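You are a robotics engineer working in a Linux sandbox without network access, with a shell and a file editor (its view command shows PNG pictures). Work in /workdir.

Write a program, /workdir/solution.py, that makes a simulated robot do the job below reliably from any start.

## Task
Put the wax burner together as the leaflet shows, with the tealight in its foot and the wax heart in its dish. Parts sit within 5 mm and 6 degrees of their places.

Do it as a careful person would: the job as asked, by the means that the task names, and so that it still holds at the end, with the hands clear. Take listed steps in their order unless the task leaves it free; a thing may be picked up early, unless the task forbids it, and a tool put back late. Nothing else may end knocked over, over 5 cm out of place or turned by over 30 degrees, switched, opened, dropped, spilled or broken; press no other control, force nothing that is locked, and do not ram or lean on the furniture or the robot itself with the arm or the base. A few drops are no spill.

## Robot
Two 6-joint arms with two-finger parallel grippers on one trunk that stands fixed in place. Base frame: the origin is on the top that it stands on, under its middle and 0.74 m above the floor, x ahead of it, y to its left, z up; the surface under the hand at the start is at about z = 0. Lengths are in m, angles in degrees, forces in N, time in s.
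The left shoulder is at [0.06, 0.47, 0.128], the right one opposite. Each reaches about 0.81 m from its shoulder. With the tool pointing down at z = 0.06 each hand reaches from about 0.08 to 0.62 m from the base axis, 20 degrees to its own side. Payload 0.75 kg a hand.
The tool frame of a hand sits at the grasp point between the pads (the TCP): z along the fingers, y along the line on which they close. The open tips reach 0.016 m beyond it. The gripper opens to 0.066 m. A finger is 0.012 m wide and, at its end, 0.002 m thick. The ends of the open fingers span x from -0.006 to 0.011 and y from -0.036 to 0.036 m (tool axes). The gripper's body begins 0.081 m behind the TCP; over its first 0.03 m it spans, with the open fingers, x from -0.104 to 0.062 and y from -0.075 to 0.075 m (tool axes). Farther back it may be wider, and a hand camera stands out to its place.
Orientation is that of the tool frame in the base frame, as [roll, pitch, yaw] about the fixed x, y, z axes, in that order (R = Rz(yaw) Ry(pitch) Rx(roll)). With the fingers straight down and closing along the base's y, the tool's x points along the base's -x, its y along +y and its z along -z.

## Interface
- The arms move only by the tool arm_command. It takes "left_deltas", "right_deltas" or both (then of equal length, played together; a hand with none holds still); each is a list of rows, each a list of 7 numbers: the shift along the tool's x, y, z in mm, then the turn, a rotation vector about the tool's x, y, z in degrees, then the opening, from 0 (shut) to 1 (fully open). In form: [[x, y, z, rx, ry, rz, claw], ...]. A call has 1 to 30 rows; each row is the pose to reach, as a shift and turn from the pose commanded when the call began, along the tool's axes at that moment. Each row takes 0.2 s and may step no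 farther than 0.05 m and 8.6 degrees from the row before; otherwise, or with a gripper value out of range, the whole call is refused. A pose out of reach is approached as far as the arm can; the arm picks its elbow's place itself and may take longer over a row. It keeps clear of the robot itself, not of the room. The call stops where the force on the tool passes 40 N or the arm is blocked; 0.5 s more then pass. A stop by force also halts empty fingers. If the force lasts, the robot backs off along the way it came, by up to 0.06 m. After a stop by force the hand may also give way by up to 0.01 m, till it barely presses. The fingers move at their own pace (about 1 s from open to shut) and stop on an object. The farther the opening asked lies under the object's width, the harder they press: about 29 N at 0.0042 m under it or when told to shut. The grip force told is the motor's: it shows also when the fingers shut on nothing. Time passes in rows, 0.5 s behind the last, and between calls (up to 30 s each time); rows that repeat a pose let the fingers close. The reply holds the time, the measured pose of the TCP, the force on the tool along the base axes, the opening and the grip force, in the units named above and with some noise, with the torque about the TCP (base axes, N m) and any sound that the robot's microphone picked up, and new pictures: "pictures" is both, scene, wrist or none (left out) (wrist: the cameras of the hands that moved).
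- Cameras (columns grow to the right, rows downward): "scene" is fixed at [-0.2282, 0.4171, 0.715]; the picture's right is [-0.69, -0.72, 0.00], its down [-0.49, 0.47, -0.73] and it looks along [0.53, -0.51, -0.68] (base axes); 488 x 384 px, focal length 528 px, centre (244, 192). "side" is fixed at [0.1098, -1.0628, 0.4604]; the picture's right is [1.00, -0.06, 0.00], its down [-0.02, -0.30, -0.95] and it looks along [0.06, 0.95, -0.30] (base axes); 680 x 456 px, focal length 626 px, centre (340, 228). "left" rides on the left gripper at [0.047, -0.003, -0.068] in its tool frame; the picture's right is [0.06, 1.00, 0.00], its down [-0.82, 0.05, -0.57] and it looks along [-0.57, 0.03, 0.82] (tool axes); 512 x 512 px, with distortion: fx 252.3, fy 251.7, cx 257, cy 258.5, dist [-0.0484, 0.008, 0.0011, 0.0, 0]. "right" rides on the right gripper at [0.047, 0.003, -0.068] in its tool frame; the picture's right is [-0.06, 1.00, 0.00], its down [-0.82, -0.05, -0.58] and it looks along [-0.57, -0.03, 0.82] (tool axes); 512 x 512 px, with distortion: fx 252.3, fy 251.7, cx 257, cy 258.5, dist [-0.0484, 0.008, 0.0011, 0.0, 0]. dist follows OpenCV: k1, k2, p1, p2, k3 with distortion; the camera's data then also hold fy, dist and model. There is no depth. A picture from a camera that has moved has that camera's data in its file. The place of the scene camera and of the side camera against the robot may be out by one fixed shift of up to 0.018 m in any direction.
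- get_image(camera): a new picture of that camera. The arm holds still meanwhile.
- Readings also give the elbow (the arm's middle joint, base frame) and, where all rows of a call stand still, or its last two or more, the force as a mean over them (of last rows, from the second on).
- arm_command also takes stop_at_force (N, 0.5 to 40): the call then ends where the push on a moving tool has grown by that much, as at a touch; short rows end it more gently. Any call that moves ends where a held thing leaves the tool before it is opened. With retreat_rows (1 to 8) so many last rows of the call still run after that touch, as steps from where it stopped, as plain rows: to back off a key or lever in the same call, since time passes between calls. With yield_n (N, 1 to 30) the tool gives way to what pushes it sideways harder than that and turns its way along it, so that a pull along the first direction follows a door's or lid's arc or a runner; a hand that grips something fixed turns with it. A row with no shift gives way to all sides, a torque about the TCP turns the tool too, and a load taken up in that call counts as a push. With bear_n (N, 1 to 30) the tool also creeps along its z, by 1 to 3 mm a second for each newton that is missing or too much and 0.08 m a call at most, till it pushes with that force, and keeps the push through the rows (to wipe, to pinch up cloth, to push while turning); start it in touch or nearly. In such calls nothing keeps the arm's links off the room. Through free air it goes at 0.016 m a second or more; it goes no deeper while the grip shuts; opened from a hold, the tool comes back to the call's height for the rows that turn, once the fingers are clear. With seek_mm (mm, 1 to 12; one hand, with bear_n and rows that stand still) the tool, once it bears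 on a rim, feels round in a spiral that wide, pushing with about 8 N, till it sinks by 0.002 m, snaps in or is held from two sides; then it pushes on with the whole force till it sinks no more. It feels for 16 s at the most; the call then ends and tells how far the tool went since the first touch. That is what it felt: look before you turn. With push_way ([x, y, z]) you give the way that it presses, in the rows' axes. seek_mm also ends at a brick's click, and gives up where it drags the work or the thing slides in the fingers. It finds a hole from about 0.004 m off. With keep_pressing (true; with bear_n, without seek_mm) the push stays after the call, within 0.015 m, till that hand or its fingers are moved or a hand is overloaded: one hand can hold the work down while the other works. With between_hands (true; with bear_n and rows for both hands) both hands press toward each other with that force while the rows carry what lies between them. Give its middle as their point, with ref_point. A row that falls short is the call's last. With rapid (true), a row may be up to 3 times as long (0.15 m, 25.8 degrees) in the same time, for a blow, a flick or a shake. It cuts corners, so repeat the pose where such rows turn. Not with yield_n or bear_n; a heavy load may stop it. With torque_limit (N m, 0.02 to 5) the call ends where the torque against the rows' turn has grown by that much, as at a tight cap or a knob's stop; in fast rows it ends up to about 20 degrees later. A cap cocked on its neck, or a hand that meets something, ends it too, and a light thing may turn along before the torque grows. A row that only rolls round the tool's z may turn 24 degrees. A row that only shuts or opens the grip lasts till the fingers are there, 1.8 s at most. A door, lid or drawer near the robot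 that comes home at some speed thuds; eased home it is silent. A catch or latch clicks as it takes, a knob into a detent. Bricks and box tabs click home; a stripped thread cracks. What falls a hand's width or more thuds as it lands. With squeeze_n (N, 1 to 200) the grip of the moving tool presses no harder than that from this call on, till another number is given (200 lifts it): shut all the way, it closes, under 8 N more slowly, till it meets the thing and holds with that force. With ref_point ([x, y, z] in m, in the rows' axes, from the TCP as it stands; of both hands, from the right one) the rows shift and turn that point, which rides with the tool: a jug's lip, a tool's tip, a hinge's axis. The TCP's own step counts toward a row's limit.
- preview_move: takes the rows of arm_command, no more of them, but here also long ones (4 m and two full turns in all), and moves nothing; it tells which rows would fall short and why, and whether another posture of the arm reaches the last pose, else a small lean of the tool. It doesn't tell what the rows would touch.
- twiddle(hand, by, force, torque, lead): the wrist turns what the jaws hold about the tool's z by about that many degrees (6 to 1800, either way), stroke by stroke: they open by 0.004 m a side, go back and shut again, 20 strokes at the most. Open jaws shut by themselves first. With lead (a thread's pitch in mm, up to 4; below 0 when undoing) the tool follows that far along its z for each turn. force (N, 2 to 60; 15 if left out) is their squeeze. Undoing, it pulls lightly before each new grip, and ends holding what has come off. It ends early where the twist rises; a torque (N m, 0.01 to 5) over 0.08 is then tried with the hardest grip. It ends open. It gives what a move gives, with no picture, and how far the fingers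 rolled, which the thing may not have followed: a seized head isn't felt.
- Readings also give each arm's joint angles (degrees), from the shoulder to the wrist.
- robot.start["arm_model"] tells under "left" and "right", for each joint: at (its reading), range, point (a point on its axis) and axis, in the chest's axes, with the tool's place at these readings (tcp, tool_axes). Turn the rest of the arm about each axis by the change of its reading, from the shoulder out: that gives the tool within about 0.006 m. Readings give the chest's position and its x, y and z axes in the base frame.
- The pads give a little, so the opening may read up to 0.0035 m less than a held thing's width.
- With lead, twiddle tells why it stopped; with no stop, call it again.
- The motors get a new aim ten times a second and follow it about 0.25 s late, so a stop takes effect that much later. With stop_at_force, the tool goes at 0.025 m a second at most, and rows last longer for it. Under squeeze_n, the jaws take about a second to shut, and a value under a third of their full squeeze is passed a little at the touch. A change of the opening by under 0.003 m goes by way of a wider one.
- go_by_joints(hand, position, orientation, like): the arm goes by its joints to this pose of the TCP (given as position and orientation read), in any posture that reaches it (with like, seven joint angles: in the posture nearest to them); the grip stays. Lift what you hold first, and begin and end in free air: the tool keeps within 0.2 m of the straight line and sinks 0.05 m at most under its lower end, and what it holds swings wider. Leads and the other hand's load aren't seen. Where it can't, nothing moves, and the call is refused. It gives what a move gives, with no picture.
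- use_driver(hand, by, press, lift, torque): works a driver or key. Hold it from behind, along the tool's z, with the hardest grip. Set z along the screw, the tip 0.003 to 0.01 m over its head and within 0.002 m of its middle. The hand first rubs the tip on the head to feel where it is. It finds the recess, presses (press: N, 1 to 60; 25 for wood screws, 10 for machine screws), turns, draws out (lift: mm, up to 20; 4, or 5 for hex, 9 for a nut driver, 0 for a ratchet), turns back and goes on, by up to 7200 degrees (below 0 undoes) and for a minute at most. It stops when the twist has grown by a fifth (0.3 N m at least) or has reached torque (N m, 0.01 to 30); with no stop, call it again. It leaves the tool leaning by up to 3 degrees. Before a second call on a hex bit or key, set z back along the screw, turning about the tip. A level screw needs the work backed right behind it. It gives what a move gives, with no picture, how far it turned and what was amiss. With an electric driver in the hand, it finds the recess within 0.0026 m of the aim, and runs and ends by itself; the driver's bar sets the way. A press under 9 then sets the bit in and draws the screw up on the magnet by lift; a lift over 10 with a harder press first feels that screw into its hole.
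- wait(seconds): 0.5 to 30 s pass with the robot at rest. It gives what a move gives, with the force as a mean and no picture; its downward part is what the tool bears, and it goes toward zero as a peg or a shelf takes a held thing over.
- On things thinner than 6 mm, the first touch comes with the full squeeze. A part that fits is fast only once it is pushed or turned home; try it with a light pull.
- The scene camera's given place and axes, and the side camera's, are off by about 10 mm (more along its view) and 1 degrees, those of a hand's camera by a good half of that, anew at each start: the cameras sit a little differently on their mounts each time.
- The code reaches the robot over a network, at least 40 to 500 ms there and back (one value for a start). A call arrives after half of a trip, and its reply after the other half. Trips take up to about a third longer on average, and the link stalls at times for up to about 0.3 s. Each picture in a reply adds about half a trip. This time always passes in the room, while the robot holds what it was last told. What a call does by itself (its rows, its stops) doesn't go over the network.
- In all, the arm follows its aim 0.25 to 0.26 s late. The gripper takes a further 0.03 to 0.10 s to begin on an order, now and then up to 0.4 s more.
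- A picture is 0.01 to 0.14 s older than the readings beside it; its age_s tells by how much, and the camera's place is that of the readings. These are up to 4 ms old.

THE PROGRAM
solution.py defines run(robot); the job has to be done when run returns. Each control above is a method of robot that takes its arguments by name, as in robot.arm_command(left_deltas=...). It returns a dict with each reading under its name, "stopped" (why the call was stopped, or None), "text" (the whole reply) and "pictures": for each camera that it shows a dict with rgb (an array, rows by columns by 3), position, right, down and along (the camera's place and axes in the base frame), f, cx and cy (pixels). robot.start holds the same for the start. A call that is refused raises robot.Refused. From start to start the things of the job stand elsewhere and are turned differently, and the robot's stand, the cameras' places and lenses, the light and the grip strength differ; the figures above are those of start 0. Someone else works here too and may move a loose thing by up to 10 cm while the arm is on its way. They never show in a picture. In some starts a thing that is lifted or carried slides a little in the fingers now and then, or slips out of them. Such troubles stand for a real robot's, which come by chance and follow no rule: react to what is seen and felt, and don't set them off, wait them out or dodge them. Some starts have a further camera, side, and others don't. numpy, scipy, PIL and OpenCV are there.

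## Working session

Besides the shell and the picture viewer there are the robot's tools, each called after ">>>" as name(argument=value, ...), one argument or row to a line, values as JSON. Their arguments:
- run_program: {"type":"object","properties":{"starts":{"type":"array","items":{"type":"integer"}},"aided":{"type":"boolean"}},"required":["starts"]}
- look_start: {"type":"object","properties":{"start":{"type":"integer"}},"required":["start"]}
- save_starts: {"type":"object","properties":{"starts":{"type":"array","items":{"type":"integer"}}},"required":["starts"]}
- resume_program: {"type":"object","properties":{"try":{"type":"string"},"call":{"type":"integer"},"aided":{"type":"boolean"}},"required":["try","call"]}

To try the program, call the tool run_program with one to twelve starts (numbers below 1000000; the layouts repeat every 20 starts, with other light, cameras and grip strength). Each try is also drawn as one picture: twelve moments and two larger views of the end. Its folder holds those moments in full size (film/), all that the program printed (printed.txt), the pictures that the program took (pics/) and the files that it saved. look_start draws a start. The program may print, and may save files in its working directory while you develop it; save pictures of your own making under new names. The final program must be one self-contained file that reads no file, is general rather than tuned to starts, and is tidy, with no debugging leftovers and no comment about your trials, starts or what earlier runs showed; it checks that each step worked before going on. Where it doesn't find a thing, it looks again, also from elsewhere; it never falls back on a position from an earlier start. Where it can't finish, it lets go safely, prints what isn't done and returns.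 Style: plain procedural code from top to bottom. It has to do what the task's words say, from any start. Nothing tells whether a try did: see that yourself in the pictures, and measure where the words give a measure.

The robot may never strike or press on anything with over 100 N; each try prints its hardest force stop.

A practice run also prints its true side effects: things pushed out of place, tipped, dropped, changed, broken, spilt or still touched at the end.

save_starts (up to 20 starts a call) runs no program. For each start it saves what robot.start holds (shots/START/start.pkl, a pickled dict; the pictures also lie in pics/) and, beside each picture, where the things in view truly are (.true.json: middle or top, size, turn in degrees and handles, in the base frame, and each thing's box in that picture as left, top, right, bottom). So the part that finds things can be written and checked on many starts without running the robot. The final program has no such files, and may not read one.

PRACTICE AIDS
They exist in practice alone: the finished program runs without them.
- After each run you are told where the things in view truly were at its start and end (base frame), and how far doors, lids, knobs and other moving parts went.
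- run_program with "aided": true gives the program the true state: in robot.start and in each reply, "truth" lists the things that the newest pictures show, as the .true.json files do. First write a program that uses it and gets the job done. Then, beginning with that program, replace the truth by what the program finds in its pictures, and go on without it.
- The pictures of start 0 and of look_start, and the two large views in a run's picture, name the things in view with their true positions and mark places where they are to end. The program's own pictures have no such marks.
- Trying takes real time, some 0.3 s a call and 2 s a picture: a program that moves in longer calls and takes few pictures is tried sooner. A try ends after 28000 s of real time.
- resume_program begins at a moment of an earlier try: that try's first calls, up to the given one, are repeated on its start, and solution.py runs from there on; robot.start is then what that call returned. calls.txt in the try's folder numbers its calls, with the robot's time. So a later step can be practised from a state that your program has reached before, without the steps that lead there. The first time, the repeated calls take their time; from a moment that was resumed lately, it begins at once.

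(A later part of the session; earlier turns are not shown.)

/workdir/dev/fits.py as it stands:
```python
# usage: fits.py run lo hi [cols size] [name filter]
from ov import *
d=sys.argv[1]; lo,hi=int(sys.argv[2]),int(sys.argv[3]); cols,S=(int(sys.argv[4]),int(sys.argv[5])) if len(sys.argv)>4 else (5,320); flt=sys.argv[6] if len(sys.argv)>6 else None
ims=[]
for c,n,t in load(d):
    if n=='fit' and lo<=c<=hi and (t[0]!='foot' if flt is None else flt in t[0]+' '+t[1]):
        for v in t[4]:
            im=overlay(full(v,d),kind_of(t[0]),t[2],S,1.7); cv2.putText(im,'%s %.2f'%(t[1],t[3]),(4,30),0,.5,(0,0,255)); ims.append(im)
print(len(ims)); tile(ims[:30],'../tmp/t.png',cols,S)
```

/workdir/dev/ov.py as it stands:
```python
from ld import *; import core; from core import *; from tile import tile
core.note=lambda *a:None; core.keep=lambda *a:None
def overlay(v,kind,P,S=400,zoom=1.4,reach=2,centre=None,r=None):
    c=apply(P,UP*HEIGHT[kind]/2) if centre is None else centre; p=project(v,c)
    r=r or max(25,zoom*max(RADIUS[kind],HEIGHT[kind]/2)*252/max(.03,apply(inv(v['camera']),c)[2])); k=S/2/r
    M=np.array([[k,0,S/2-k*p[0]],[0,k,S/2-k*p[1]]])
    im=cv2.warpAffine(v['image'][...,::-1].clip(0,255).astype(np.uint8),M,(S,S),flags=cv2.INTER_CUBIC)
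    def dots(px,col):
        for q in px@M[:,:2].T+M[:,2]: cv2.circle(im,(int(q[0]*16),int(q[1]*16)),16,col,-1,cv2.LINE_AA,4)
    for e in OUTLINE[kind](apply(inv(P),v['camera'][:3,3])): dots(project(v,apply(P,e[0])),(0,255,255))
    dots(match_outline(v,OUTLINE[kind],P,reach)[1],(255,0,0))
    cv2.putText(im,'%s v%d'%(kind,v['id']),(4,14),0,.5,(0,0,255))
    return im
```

>>> run_program(
  starts=[1,4,7,12],
  aided=true,
)

```text
start 1: the program ran to its end; ended at 552 s after 213 calls; force stops 0; side effects: none; picture: runs/013_start1/film.png
truly, at the start (base frame, m): white tealight middle [0.343, 0.104, 0.017], turned 64.0 degrees; brass leg middle [0.153, 0.17, 0.058], turned -90.0 degrees; brass leg middle [0.153, 0.225, 0.058], turned -90.0 degrees; brass leg middle [0.153, 0.28, 0.058], turned -90.0 degrees; wooden ring middle [0.273, 0.225, 0.027], turned -60.0 degrees; green wax dish middle [0.232, -0.267, 0.022], turned -147.0 degrees; large pink wax heart middle [0.113, -0.216, 0.017], turned 121.0 degrees; wax burner leaflet middle [0.483, 0.04, 0.133], turned -90.0 degrees; burner foot middle [0.223, 0.04, 0.02], turned -90.0 degrees; wax burner board middle [0.223, 0.04, 0.013], turned -90.0 degrees
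truly, at the end (base frame, m): white tealight middle [0.223, 0.041, 0.032], turned 49.0 degrees; brass leg middle [0.2, 0.0, 0.065], turned -90.0 degrees; brass leg middle [0.269, 0.04, 0.065], turned -75.0 degrees; brass leg middle [0.153, 0.28, 0.058], turned -90.0 degrees; wooden ring middle [0.273, 0.225, 0.027], turned -60.0 degrees; green wax dish middle [0.232, -0.267, 0.022], turned -147.0 degrees; large pink wax heart middle [0.113, -0.216, 0.017], turned 121.0 degrees; burner foot middle [0.223, 0.04, 0.02], turned -90.0 degrees; wax burner board middle [0.223, 0.04, 0.013], turned -90.0 degrees; wax burner leaflet middle [0.483, 0.04, 0.133], turned -90.0 degrees
Not done: ['leg 3', 'ring', 'dish', 'heart']

start 4: the program ran to its end; ended at 923 s after 392 calls; force stops 0; side effects: burner leg is still touched; picture: runs/013_start4/film.png
truly, at the start (base frame, m): white tealight middle [0.285, -0.136, 0.017], turned 89.0 degrees; brass leg middle [0.203, 0.12, 0.058], turned -90.0 degrees; brass leg middle [0.203, 0.175, 0.058], turned -90.0 degrees; brass leg middle [0.203, 0.23, 0.058], turned -90.0 degrees; wooden ring middle [0.323, 0.175, 0.027], turned -60.0 degrees; green wax dish middle [0.284, -0.215, 0.024], turned 175.0 degrees; large pink wax heart middle [0.409, -0.09, 0.015], turned -97.0 degrees; burner foot middle [0.273, -0.01, 0.02], turned -90.0 degrees; wax burner board middle [0.273, -0.01, 0.013], turned -90.0 degrees; wax burner leaflet middle [0.533, -0.01, 0.133], turned -90.0 degrees
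truly, at the end (base frame, m): white tealight middle [0.274, -0.01, 0.032], turned 89.0 degrees; brass leg middle [0.25, -0.049, 0.065], turned -90.0 degrees; brass leg middle [0.319, -0.01, 0.065], turned -90.0 degrees; brass leg middle [0.301, 0.349, 0.227], turned -67.0 degrees; wooden ring middle [0.323, 0.175, 0.027], turned -60.0 degrees; green wax dish middle [0.284, -0.215, 0.024], turned 175.0 degrees; large pink wax heart middle [0.409, -0.09, 0.015], turned -96.0 degrees; burner foot middle [0.273, -0.01, 0.02], turned -90.0 degrees; wax burner board middle [0.273, -0.01, 0.013], turned -90.0 degrees; wax burner leaflet middle [0.533, -0.01, 0.133], turned -90.0 degrees
Not done: ['leg 3', 'ring', 'dish', 'heart']

start 7: the program ran to its end; ended at 1016 s after 459 calls; force stops 0; side effects: none; picture: runs/013_start7/film.png
truly, at the start (base frame, m): white tealight middle [0.138, 0.042, 0.015], turned -120.0 degrees; brass leg middle [0.203, 0.07, 0.058], turned -90.0 degrees; brass leg middle [0.203, 0.125, 0.058], turned -90.0 degrees; brass leg middle [0.203, 0.18, 0.058], turned -90.0 degrees; wooden ring middle [0.323, 0.125, 0.027], turned -60.0 degrees; green wax dish middle [0.293, -0.29, 0.024], turned -76.0 degrees; large pink wax heart middle [0.184, -0.353, 0.017], turned -92.0 degrees; burner foot middle [0.273, -0.06, 0.02], turned -90.0 degrees; wax burner board middle [0.273, -0.06, 0.013], turned -90.0 degrees; wax burner leaflet middle [0.529, -0.052, 0.133], turned -91.0 degrees
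truly, at the end (base frame, m): white tealight middle [0.274, -0.06, 0.032], turned -76.0 degrees; brass leg middle [0.25, -0.099, 0.065], turned -105.0 degrees; brass leg middle [0.319, -0.06, 0.065], turned -90.0 degrees; brass leg middle [0.25, -0.02, 0.065], turned -105.0 degrees; wooden ring middle [0.273, -0.06, 0.107], turned -90.0 degrees; green wax dish middle [0.274, -0.061, 0.116], turned -45.0 degrees; large pink wax heart middle [0.274, -0.062, 0.115], turned -88.0 degrees; burner foot middle [0.273, -0.06, 0.02], turned -90.0 degrees; wax burner board middle [0.273, -0.06, 0.013], turned -90.0 degrees; wax burner leaflet middle [0.529, -0.052, 0.133], turned -91.0 degrees
Not done: []

start 12: the program ran to its end; ended at 667 s after 264 calls; force stops 0; side effects: none; picture: runs/013_start12/film.png
truly, at the start (base frame, m): white tealight middle [0.397, -0.073, 0.017], turned -89.0 degrees; brass leg middle [0.203, 0.12, 0.058], turned -90.0 degrees; brass leg middle [0.203, 0.175, 0.058], turned -90.0 degrees; brass leg middle [0.203, 0.23, 0.058], turned -90.0 degrees; wooden ring middle [0.323, 0.175, 0.027], turned -60.0 degrees; green wax dish middle [0.353, -0.187, 0.024], turned 28.0 degrees; large pink wax heart middle [0.197, -0.146, 0.017], turned 135.0 degrees; burner foot middle [0.273, -0.01, 0.02], turned -90.0 degrees; wax burner board middle [0.273, -0.01, 0.013], turned -90.0 degrees; wax burner leaflet middle [0.533, -0.01, 0.133], turned -90.0 degrees
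truly, at the end (base frame, m): white tealight middle [0.273, -0.01, 0.032], turned -90.0 degrees; brass leg middle [0.25, -0.049, 0.065], turned -90.0 degrees; brass leg middle [0.319, -0.01, 0.065], turned -90.0 degrees; brass leg middle [0.25, 0.03, 0.065], turned -104.0 degrees; wooden ring middle [0.273, -0.01, 0.107], turned -90.0 degrees; green wax dish middle [0.272, -0.009, 0.116], turned 41.0 degrees; large pink wax heart middle [0.273, -0.01, 0.115], turned -91.0 degrees; burner foot middle [0.273, -0.01, 0.02], turned -90.0 degrees; wax burner board middle [0.273, -0.01, 0.013], turned -90.0 degrees; wax burner leaflet middle [0.533, -0.01, 0.133], turned -90.0 degrees
Not done: []
```

```bash
cd /workdir && cat > dev/lg.sh <<'E'
#!/bin/bash
# lg.sh run [from-call] [to-call]
grep -v "  kit\|  move\| travel\| viewpoint\|  burner\|  grip.*-> .* 0\.[0-9]$\|KEYS\|mount\|gains\|spot kit" /workdir/runs/$1/log.txt | awk -v a=${2:-0} -v b=${3:-9999} '{n=substr($1,2)+0; if(n>=a&&n<=b)print}' | cut -c1-${W:-170}
E
chmod +x dev/lg.sh; grep KEYS runs/013_start1/log.txt; dev/lg.sh 013_start1 28
```

```text
[29] spotted ring 0.96 (50.8 185.4 21.5 | 1.0 0.5 31.0)
[29] spotted dish 0.88 (7.3 -303.3 5.6 | 14.0 3.1 -0.4)
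[29] spotted heart 1.0 (-115.4 -265.2 4.0 | 1.0 -0.1 -147.6)
[29] spotted tealight 1.0 (119.3 66.4 11.7 | 2.8 1.1 -0.0)
[29] CHECKPOINT tealight 87.7
[33] INSPECT tealight (119.6 64.3 8.8 | 0.1 1.2 0.0) 0.95
[33] PLAN tealight left 2.29 grip (3.0 0.0 22.5 | -180.0 0.0 180.0) take (121.6 61.7 31.2 | -179.9 -1.2 -120.0) put (0.8 -2.9 46.5 | 180.0 0.0 -105.0)
[36]   approach (119.4 64.4 9.4 | 0.1 1.0 -60.0) 0.83 miss [  0.04  -0.29 -43.51]
[38]   approach (119.6 64.6 9.4 | 0.1 1.1 -60.0) 0.58 miss [  0.68  -1.21 -19.66]
[40]   approach (119.6 64.3 10.6 | -0.1 1.1 -60.0) 0.73 miss [-0.62 -1.26  0.7 ]
[41]   grip left 0.0 -> 36.9 20.8
[46]    TRUE white tealight [ 0 -1 56] yaw 49.0 tilt 1
[47]   WATCH tealight [ 0.24 -1.32 24.14] 1.31 0.0 score 0.6 slid (0.4 -0.6 -1.0 | -0.9 -1.0 -0.0) w 36.9
[50]    TRUE white tealight [ 0  1 33] yaw 49.0 tilt 0
[51]   WATCH tealight [0.15 0.64 1.95] 0.36 0.0 score 0.67 slid (-0.2 0.7 0.3 | 0.4 0.1 0.0) w 36.9
[51]   PECK tealight 0 True felt [ 0.39 -0.03  1.64]
[58]    TRUE white tealight [ 0  1 32] yaw 49.0 tilt 0
[60] INSPECT tealight (-0.3 1.6 23.9 | 1.1 1.6 -75.0) 0.95
[60] SEATED? tealight [-0.43  1.53 -0.11] 1.88 0.0
[60] CHECKPOINT leg 1 166.6
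[64] INSPECT leg 1 (-70.1 130.2 10.3 | 0.1 0.1 -0.0) 0.69
[64] PLAN leg 1 left 0.03 grip (1.0 0.0 69.4 | -180.0 10.0 180.0) take (-69.7 129.1 79.6 | 170.4 2.5 -104.8) put (-22.7 -40.7 86.4 | 170.3 2.6 -104.7)
[67]   approach (-69.5 128.5 10.2 | -0.6 -0.1 -75.0) 0.81 miss [ -5.92  -0.08 -65.36]
[69]   approach (-69.8 130.2 10.5 | 0.1 0.0 -75.0) 0.78 miss [ -2.4   -0.15 -20.11]
[71]   approach (-70.0 130.3 10.5 | 0.1 0.1 -75.0) 0.77 miss [ 1.27 -0.2  -0.26]
[72]   grip left 0.0 -> 8.9 21.4
[77]    TRUE brass leg [-23 -39  96] yaw -90.0 tilt 0
[78]   WATCH leg 1 [ 0.6   0.33 30.57] 0.36 0.0 score 0.72 slid (0.3 -0.3 -0.7 | 0.3 -0.0 0.0) w 8.9
[81]    TRUE brass leg [-23 -40  67] yaw -90.0 tilt 0
[82]   WATCH leg 1 [-0.12 -0.06  1.47] 0.09 -0.0 score 0.61 slid (-0.0 -0.0 0.1 | 0.0 0.1 0.0) w 8.9
[82]   PECK leg 1 0 True felt [-0.08 -0.03  1.4 ]
[89]    TRUE brass leg [-23 -40  65] yaw -90.0 tilt 0
[91] INSPECT leg 1 (-23.1 -39.6 17.3 | 0.0 -0.1 -74.7) 0.75
[91] SEATED? leg 1 [ 0.1  -0.22  0.28] 0.09 -0.0
[91] CHECKPOINT leg 2 254.2
[95] INSPECT leg 2 (-69.7 184.6 11.2 | -0.4 -0.4 -0.0) 0.73
[95] PLAN leg 2 left 0.07 grip (3.0 0.0 69.0 | -180.0 0.0 180.0) take (-69.3 182.1 80.2 | 179.6 0.4 -105.0) put (47.4 -2.3 86.0 | -180.0 0.0 -119.8)
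[98]   approach (-69.7 184.2 11.0 | -0.6 -0.0 -75.0) 0.84 miss [ -1.21  -0.39 -65.41]
[100]   approach (-69.6 184.0 11.3 | -0.9 -0.2 -75.0) 0.83 miss [ -0.36  -0.15 -19.45]
[102]   approach (-69.9 184.8 11.1 | -0.5 -0.1 -75.0) 0.79 miss [-1.96  0.21 -0.75]
[104]   approach (-69.8 184.8 11.0 | -0.5 -0.1 -75.0) 0.79 miss [ 0.14  0.17 -0.45]
[105]   grip left 0.0 -> 8.5 21.4
[110]    TRUE brass leg [46  0 96] yaw -75.0 tilt 1
[111]   WATCH leg 2 [-0.14  1.01 31.83] 0.55 -0.0 score 0.69 slid (-0.4 0.6 -0.3 | 0.5 0.2 -0.0) w 8.5
[114]    TRUE brass leg [46  0 66] yaw -75.0 tilt 0
[115]   WATCH leg 2 [ 0.63 -1.06  3.12] 1.4 -0.0 score 0.58 slid (0.5 -1.0 1.2 | -1.3 -0.7 0.0) w 8.5
[115]   PECK leg 2 0 True felt [ 0.09 -0.04  1.94]
[122]    TRUE brass leg [46  0 65] yaw -75.0 tilt 0
[124] INSPECT leg 2 (46.6 -0.3 17.1 | -0.1 0.1 -60.0) 0.75
[124] SEATED? leg 2 [ 0.35 -0.44  0.1 ] 0.1 -0.0
[124] CHECKPOINT leg 3 333.4
[129] INSPECT leg 3 (-70.1 240.2 11.3 | 0.1 0.0 0.0) 0.7
[129] PLAN leg 3 left 0.46 grip (5.7 0.0 67.8 | -180.0 -15.0 180.0) take (-67.1 235.1 79.1 | -166.8 -7.5 -119.1) put (-21.5 34.0 84.9 | -165.5 -3.9 -104.8)
[132]   approach (-67.5 238.8 11.0 | -0.7 -1.2 -60.0) 0.69 miss [  7.83  -0.86 -65.34]
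[134]   approach (-69.6 240.0 10.9 | -0.0 -0.1 -60.0) 0.23 miss [  2.43   0.61 -20.25]
[140] INSPECT leg 3 (-69.9 239.8 14.9 | -0.3 -0.0 0.0) 0.71
[140] PLAN leg 3 left 0.46 grip (5.7 0.0 67.8 | -180.0 -15.0 180.0) take (-67.1 235.2 82.8 | -167.2 -7.4 -119.2) put (-21.5 34.0 84.9 | -165.5 -3.9 -104.8)
[143]   approach (-67.7 238.1 14.7 | -1.1 -1.0 -60.0) 0.75 miss [  7.61   0.08 -65.07]
[145]   approach (-69.6 240.2 14.3 | -0.5 -0.3 -60.0) 0.18 miss [  0.78   0.42 -21.54]
[151] INSPECT leg 3 (-69.9 239.9 15.2 | -0.2 0.0 0.0) 0.7
[151] PLAN leg 3 left 0.46 grip (5.7 0.0 67.8 | -180.0 -15.0 180.0) take (-67.0 235.2 83.1 | -167.1 -7.4 -119.1) put (-21.5 34.0 84.9 | -165.5 -3.9 -104.8)
[154]   approach (-69.0 236.5 15.2 | -1.4 -0.2 -60.0) 0.65 miss [  9.18  -0.02 -64.31]
[156]   approach (-69.4 239.3 15.2 | -0.3 -0.2 -60.0) 0.19 miss [  0.83  -0.19 -20.89]
[162] INSPECT leg 3 (-70.1 240.0 14.9 | -0.1 0.1 0.0) 0.71
[162] PLAN leg 3 left 0.46 grip (5.7 0.0 67.8 | -180.0 -15.0 180.0) take (-67.1 235.1 82.7 | -167.1 -7.5 -119.1) put (-21.5 34.0 84.9 | -165.5 -3.9 -104.8)
[165]   approach (-69.5 236.7 14.9 | -1.4 0.2 -60.0) 0.74 miss [  8.94  -0.8  -64.23]
[167]   approach (-69.6 239.3 14.8 | -0.3 -0.1 -60.0) 0.2 miss [  1.33  -0.24 -20.44]
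[173] INSPECT leg 3 (-70.0 239.9 15.5 | -0.2 0.1 0.0) 0.68
[173] PLAN leg 3 left 0.46 grip (5.7 0.0 67.8 | -180.0 -15.0 180.0) take (-67.1 235.2 83.4 | -167.2 -7.5 -119.1) put (-21.5 34.0 84.9 | -165.5 -3.9 -104.8)
[176]   approach (-68.2 238.7 15.4 | -0.7 -0.7 -60.0) 0.67 miss [  8.3    0.28 -64.75]
[178]   approach (-70.0 240.6 15.0 | -0.3 -0.2 -60.0) 0.18 miss [  1.76  -0.02 -20.53]
[184] INSPECT leg 3 (-70.1 239.9 12.3 | -0.2 0.1 0.0) 0.72
[184] PLAN leg 3 left 0.46 grip (5.7 0.0 67.8 | -180.0 -15.0 180.0) take (-67.1 235.1 80.2 | -167.1 -7.5 -119.1) put (-21.5 34.0 84.9 | -165.5 -3.9 -104.8)
[187]   approach (-67.8 238.5 12.1 | -0.8 -1.1 -60.0) 0.73 miss [  8.2   -0.14 -64.89]
[189]   approach (-69.8 239.9 11.9 | -0.3 -0.2 -60.0) 0.22 miss [  1.87   0.31 -20.88]
[195] INSPECT leg 3 (-70.0 240.0 13.9 | -0.1 0.1 0.0) 0.68
[195] PLAN leg 3 left 0.46 grip (5.7 0.0 67.8 | -180.0 -15.0 180.0) take (-67.0 235.1 81.7 | -167.0 -7.5 -119.1) put (-21.5 34.0 84.9 | -165.5 -3.9 -104.8)
[198]   approach (-69.2 237.5 13.7 | -1.8 0.1 -60.0) 0.75 miss [  7.17  -1.47 -64.48]
[200]   approach (-70.1 240.2 13.2 | -0.3 0.1 -60.0) 0.22 miss [  1.68   0.86 -20.78]
[206] INSPECT leg 3 (-69.9 239.8 15.1 | -0.3 0.1 0.0) 0.73
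[206] PLAN leg 3 left 0.46 grip (5.7 0.0 67.8 | -180.0 -15.0 180.0) take (-67.0 235.2 83.0 | -167.2 -7.5 -119.1) put (-21.5 34.0 84.9 | -165.5 -3.9 -104.8)
[209]   approach (-67.7 238.6 14.9 | -1.2 -0.8 -60.0) 0.65 miss [  7.34  -0.45 -65.48]
[211]   approach (-70.0 240.3 14.5 | -0.5 -0.1 -60.0) 0.15 miss [  1.65   0.95 -20.78]
[213] END ['tealight', 'leg 1', 'leg 2'] 552.3
```

```bash
cd /workdir/dev && export OMP_NUM_THREADS=1 && python3 fits.py 013_start1 125 146 4 400
```

```text
8
```

View /workdir/tmp/t.png

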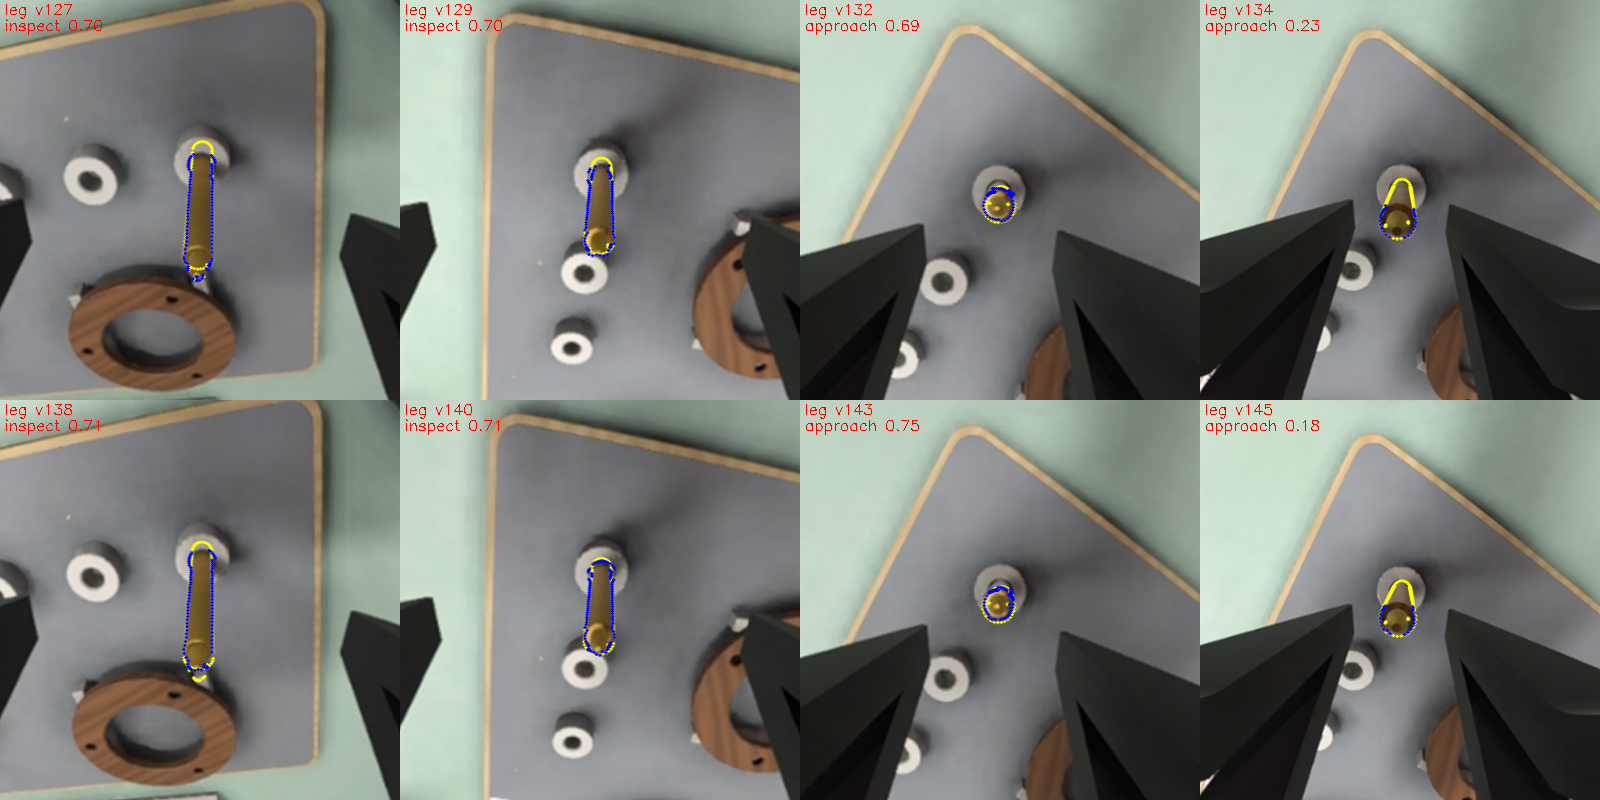

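```bash
cd /workdir && W=150 dev/lg.sh 013_start4 28 | grep -v "approach\|SEATED" | head -70
```

```text
[28] spotted ring 0.94 (50.2 184.6 21.9 | 0.7 -1.0 30.1)
[28] spotted dish 1.0 (12.5 -205.9 8.0 | -0.4 -1.1 -0.0)
[28] spotted heart 0.95 (133.3 -78.6 4.1 | -2.9 28.4 -9.2)
[28] spotted tealight 1.0 (12.0 -129.9 6.6 | -1.3 -0.7 -0.0)
[28] CHECKPOINT tealight 86.0
[32] INSPECT tealight (12.1 -126.8 9.2 | -1.3 -0.6 -0.0) 0.96
[32] PLAN tealight right 2.32 grip (3.0 0.0 22.5 | -180.0 0.0 180.0) take (13.3 -123.7 31.7 | 178.7 0.6 120.0) put (1.5 2.6 46.5 | -180.0 0.0 120.0)
[40]   grip right 0.0 -> 36.7 17.7
[44]    TRUE white tealight [-1 -1 57] yaw 89.0 tilt 2
[45]   WATCH tealight [-1.17  0.27 24.83] 4.05 0.0 score 0.68 slid (-0.3 0.7 0.3 | 4.1 -0.6 -0.0) w 36.7
[48]    TRUE white tealight [ 0  0 33] yaw 89.0 tilt 3
[49]   WATCH tealight [-0.68 -1.66  1.82] 6.18 0.0 score 0.73 slid (-0.7 -1.7 0.5 | -5.5 3.3 -0.0) w 36.7
[49]   PECK tealight 0 True felt [-0.02  0.    1.27]
[55]    TRUE white tealight [ 1  0 32] yaw 89.0 tilt 0
[57] INSPECT tealight (1.1 -0.2 23.3 | -1.6 -1.3 59.8) 0.96
[57] CHECKPOINT leg 1 160.7
[62] INSPECT leg 1 (-66.3 126.1 15.1 | -4.2 -3.5 -0.1) 0.72
[62] PLAN leg 1 left 0.05 grip (1.0 0.0 69.4 | -180.0 10.0 180.0) take (-70.3 130.2 84.3 | 166.1 6.1 -104.1) put (-22.6 -40.2 86.4 | 170.3 2.6 -104.8)
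[76]   grip left 0.0 -> 8.7 20.5
[81]    TRUE brass leg [-23 -36  93] yaw -90.0 tilt 6
[82]   WATCH leg 1 [-1.4   7.6  27.94] 6.03 -0.0 score 0.72 slid (-1.5 5.7 -4.8 | 5.8 1.6 -0.0) w 8.7
[85]    TRUE brass leg [-23 -39  67] yaw -90.0 tilt 1
[86]   WATCH leg 1 [-0.15  0.71  2.14] 0.22 -0.0 score 0.57 slid (-0.0 0.0 -0.1 | 0.1 -0.0 0.0) w 8.7
[86]   PECK leg 1 0 True felt [-0.12  0.69  2.27]
[92]    TRUE brass leg [-23 -40  65] yaw -90.0 tilt 0
[94] INSPECT leg 1 (-22.8 -39.1 17.4 | 0.1 0.2 -74.9) 0.74
[94] CHECKPOINT leg 2 254.7
[100] INSPECT leg 2 (-69.9 185.0 10.9 | -0.0 -0.1 0.0) 0.73
[100] PLAN leg 2 left 0.03 grip (1.0 0.0 69.4 | -180.0 10.0 180.0) take (-69.5 184.1 80.2 | 171.3 5.1 -119.6) put (46.7 0.0 86.4 | 171.4 5.1 -120.2)
[108]   grip left 0.0 -> 8.7 21.9
[113]    TRUE brass leg [45  2 95] yaw -90.0 tilt 1
[114]   WATCH leg 2 [-0.27  2.13 30.11] 0.54 0.0 score 0.72 slid (-0.2 0.7 0.0 | 0.2 -0.4 -0.0) w 8.7
[117]    TRUE brass leg [46  0 67] yaw -90.0 tilt 0
[118]   WATCH leg 2 [ 1.27 -1.72  3.78] 2.28 0.0 score 0.52 slid (1.0 -1.8 1.1 | -2.0 -1.2 -0.0) w 8.7
[118]   PECK leg 2 0 True felt [0.26 0.04 2.7 ]
[123]    TRUE brass leg [46  0 65] yaw -90.0 tilt 0
[125] INSPECT leg 2 (46.2 0.4 17.1 | 0.1 0.1 -59.5) 0.73
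[125] CHECKPOINT leg 3 334.6
[131] INSPECT leg 3 (-70.2 240.1 11.1 | -0.1 0.2 0.0) 0.72
[131] PLAN leg 3 left 0.03 grip (3.0 0.0 69.0 | -180.0 0.0 180.0) take (-68.5 237.6 80.1 | 179.9 -0.2 -120.0) put (-21.4 37.6 86.0 | -180.0 -0.0 -120.
[139]   grip left 0.0 -> 8.8 17.9
[144]    TRUE brass leg [-22  41  97] yaw -90.0 tilt 1
[145]   WATCH leg 3 [ 0.95  1.97 32.44] 0.3 0.0 score 0.7 slid (-0.3 0.9 -0.0 | 0.1 -0.0 0.0) w 8.8
[148]    TRUE brass leg [-22  39  67] yaw -90.0 tilt 1
[149]   WATCH leg 3 [ 0.81 -1.06  3.89] 1.29 -0.0 score 0.58 slid (0.3 -0.5 1.4 | -1.0 -0.8 0.0) w 8.8
[149]   PECK leg 3 0 True felt [ 0.51 -0.55  2.47]
[156]    TRUE brass leg [-23  40  65] yaw -90.0 tilt 0
[158] INSPECT leg 3 (-20.0 35.2 19.0 | -4.0 -2.1 -60.5) 0.72
[158] PLAN leg 3 left 0.03 grip (3.0 0.0 69.0 | -180.0 0.0 180.0) take (-21.1 37.4 88.1 | 176.0 2.1 -119.5) put (-21.8 36.9 86.0 | -180.0 -0.0 -120.5)
[166]   grip left 0.0 -> 8.7 20.3
[171]    TRUE brass leg [-24  40  95] yaw -90.0 tilt 3
[172]   WATCH leg 3 [-2.03  2.63 30.19] 3.13 0.0 score 0.73 slid (-1.7 3.2 -2.2 | 2.8 1.3 0.0) w 8.7
[175]    TRUE brass leg [-23  39  67] yaw -90.0 tilt 1
[176]   WATCH leg 3 [ 0.15 -0.83  1.95] 0.26 0.0 score 0.61 slid (0.4 -0.2 0.4 | -0.1 -0.2 -0.0) w 8.7
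[176]   PECK leg 3 0 True felt [-0.21 -0.61  1.59]
[183]    TRUE brass leg [-23  40  65] yaw -91.0 tilt 0
[185] INSPECT leg 3 (-20.2 35.0 18.9 | -3.7 -2.2 -60.5) 0.77
[185] PLAN leg 3 left 0.03 grip (3.0 0.0 69.0 | -180.0 0.0 180.0) take (-21.4 36.9 87.9 | 176.3 2.2 -119.5) put (-21.8 37.0 86.0 | -180.0 -0.0 -120.4)
[193]   grip left 0.0 -> 8.9 18.3
[198]    TRUE brass leg [-23  40  96] yaw -90.0 tilt 2
[199]   WATCH leg 3 [-1.45  1.51 31.39] 2.29 -0.0 score 0.76 slid (-1.4 2.3 -1.8 | 2.1 1.2 -0.0) w 8.9
[202]    TRUE brass leg [-23  40  67] yaw -91.0 tilt 0
[203]   WATCH leg 3 [ 0.11 -0.31  1.99] 0.24 0.0 score 0.63 slid (0.3 -0.6 -0.0 | -0.3 -0.2 -0.0) w 8.9
[203]   PECK leg 3 0 True felt [-0.17  0.25  2.01]
[212] INSPECT leg 3 (-20.1 34.9 18.7 | -4.1 -2.3 -60.5) 0.73
[212] PLAN leg 3 left 0.03 grip (3.0 0.0 69.0 | -180.0 0.0 180.0) take (-21.3 37.3 87.8 | 175.9 2.3 -119.5) put (-21.8 37.0 86.0 | -180.0 0.0 -120.3)
[220]   grip left 0.0 -> 8.8 20.0
[225]    TRUE brass leg [-25  40  96] yaw -90.0 tilt 3
[226]   WATCH leg 3 [-2.89  2.11 31.65] 2.6 0.0 score 0.71 slid (-1.6 3.1 -1.7 | 2.5 1.2 0.0) w 8.8
[230]   WATCH leg 3 [ 0.34 -1.17  2.74] 0.95 -0.0 score 0.59 slid (0.7 -1.0 0.4 | -0.7 -0.6 -0.0) w 8.8
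```

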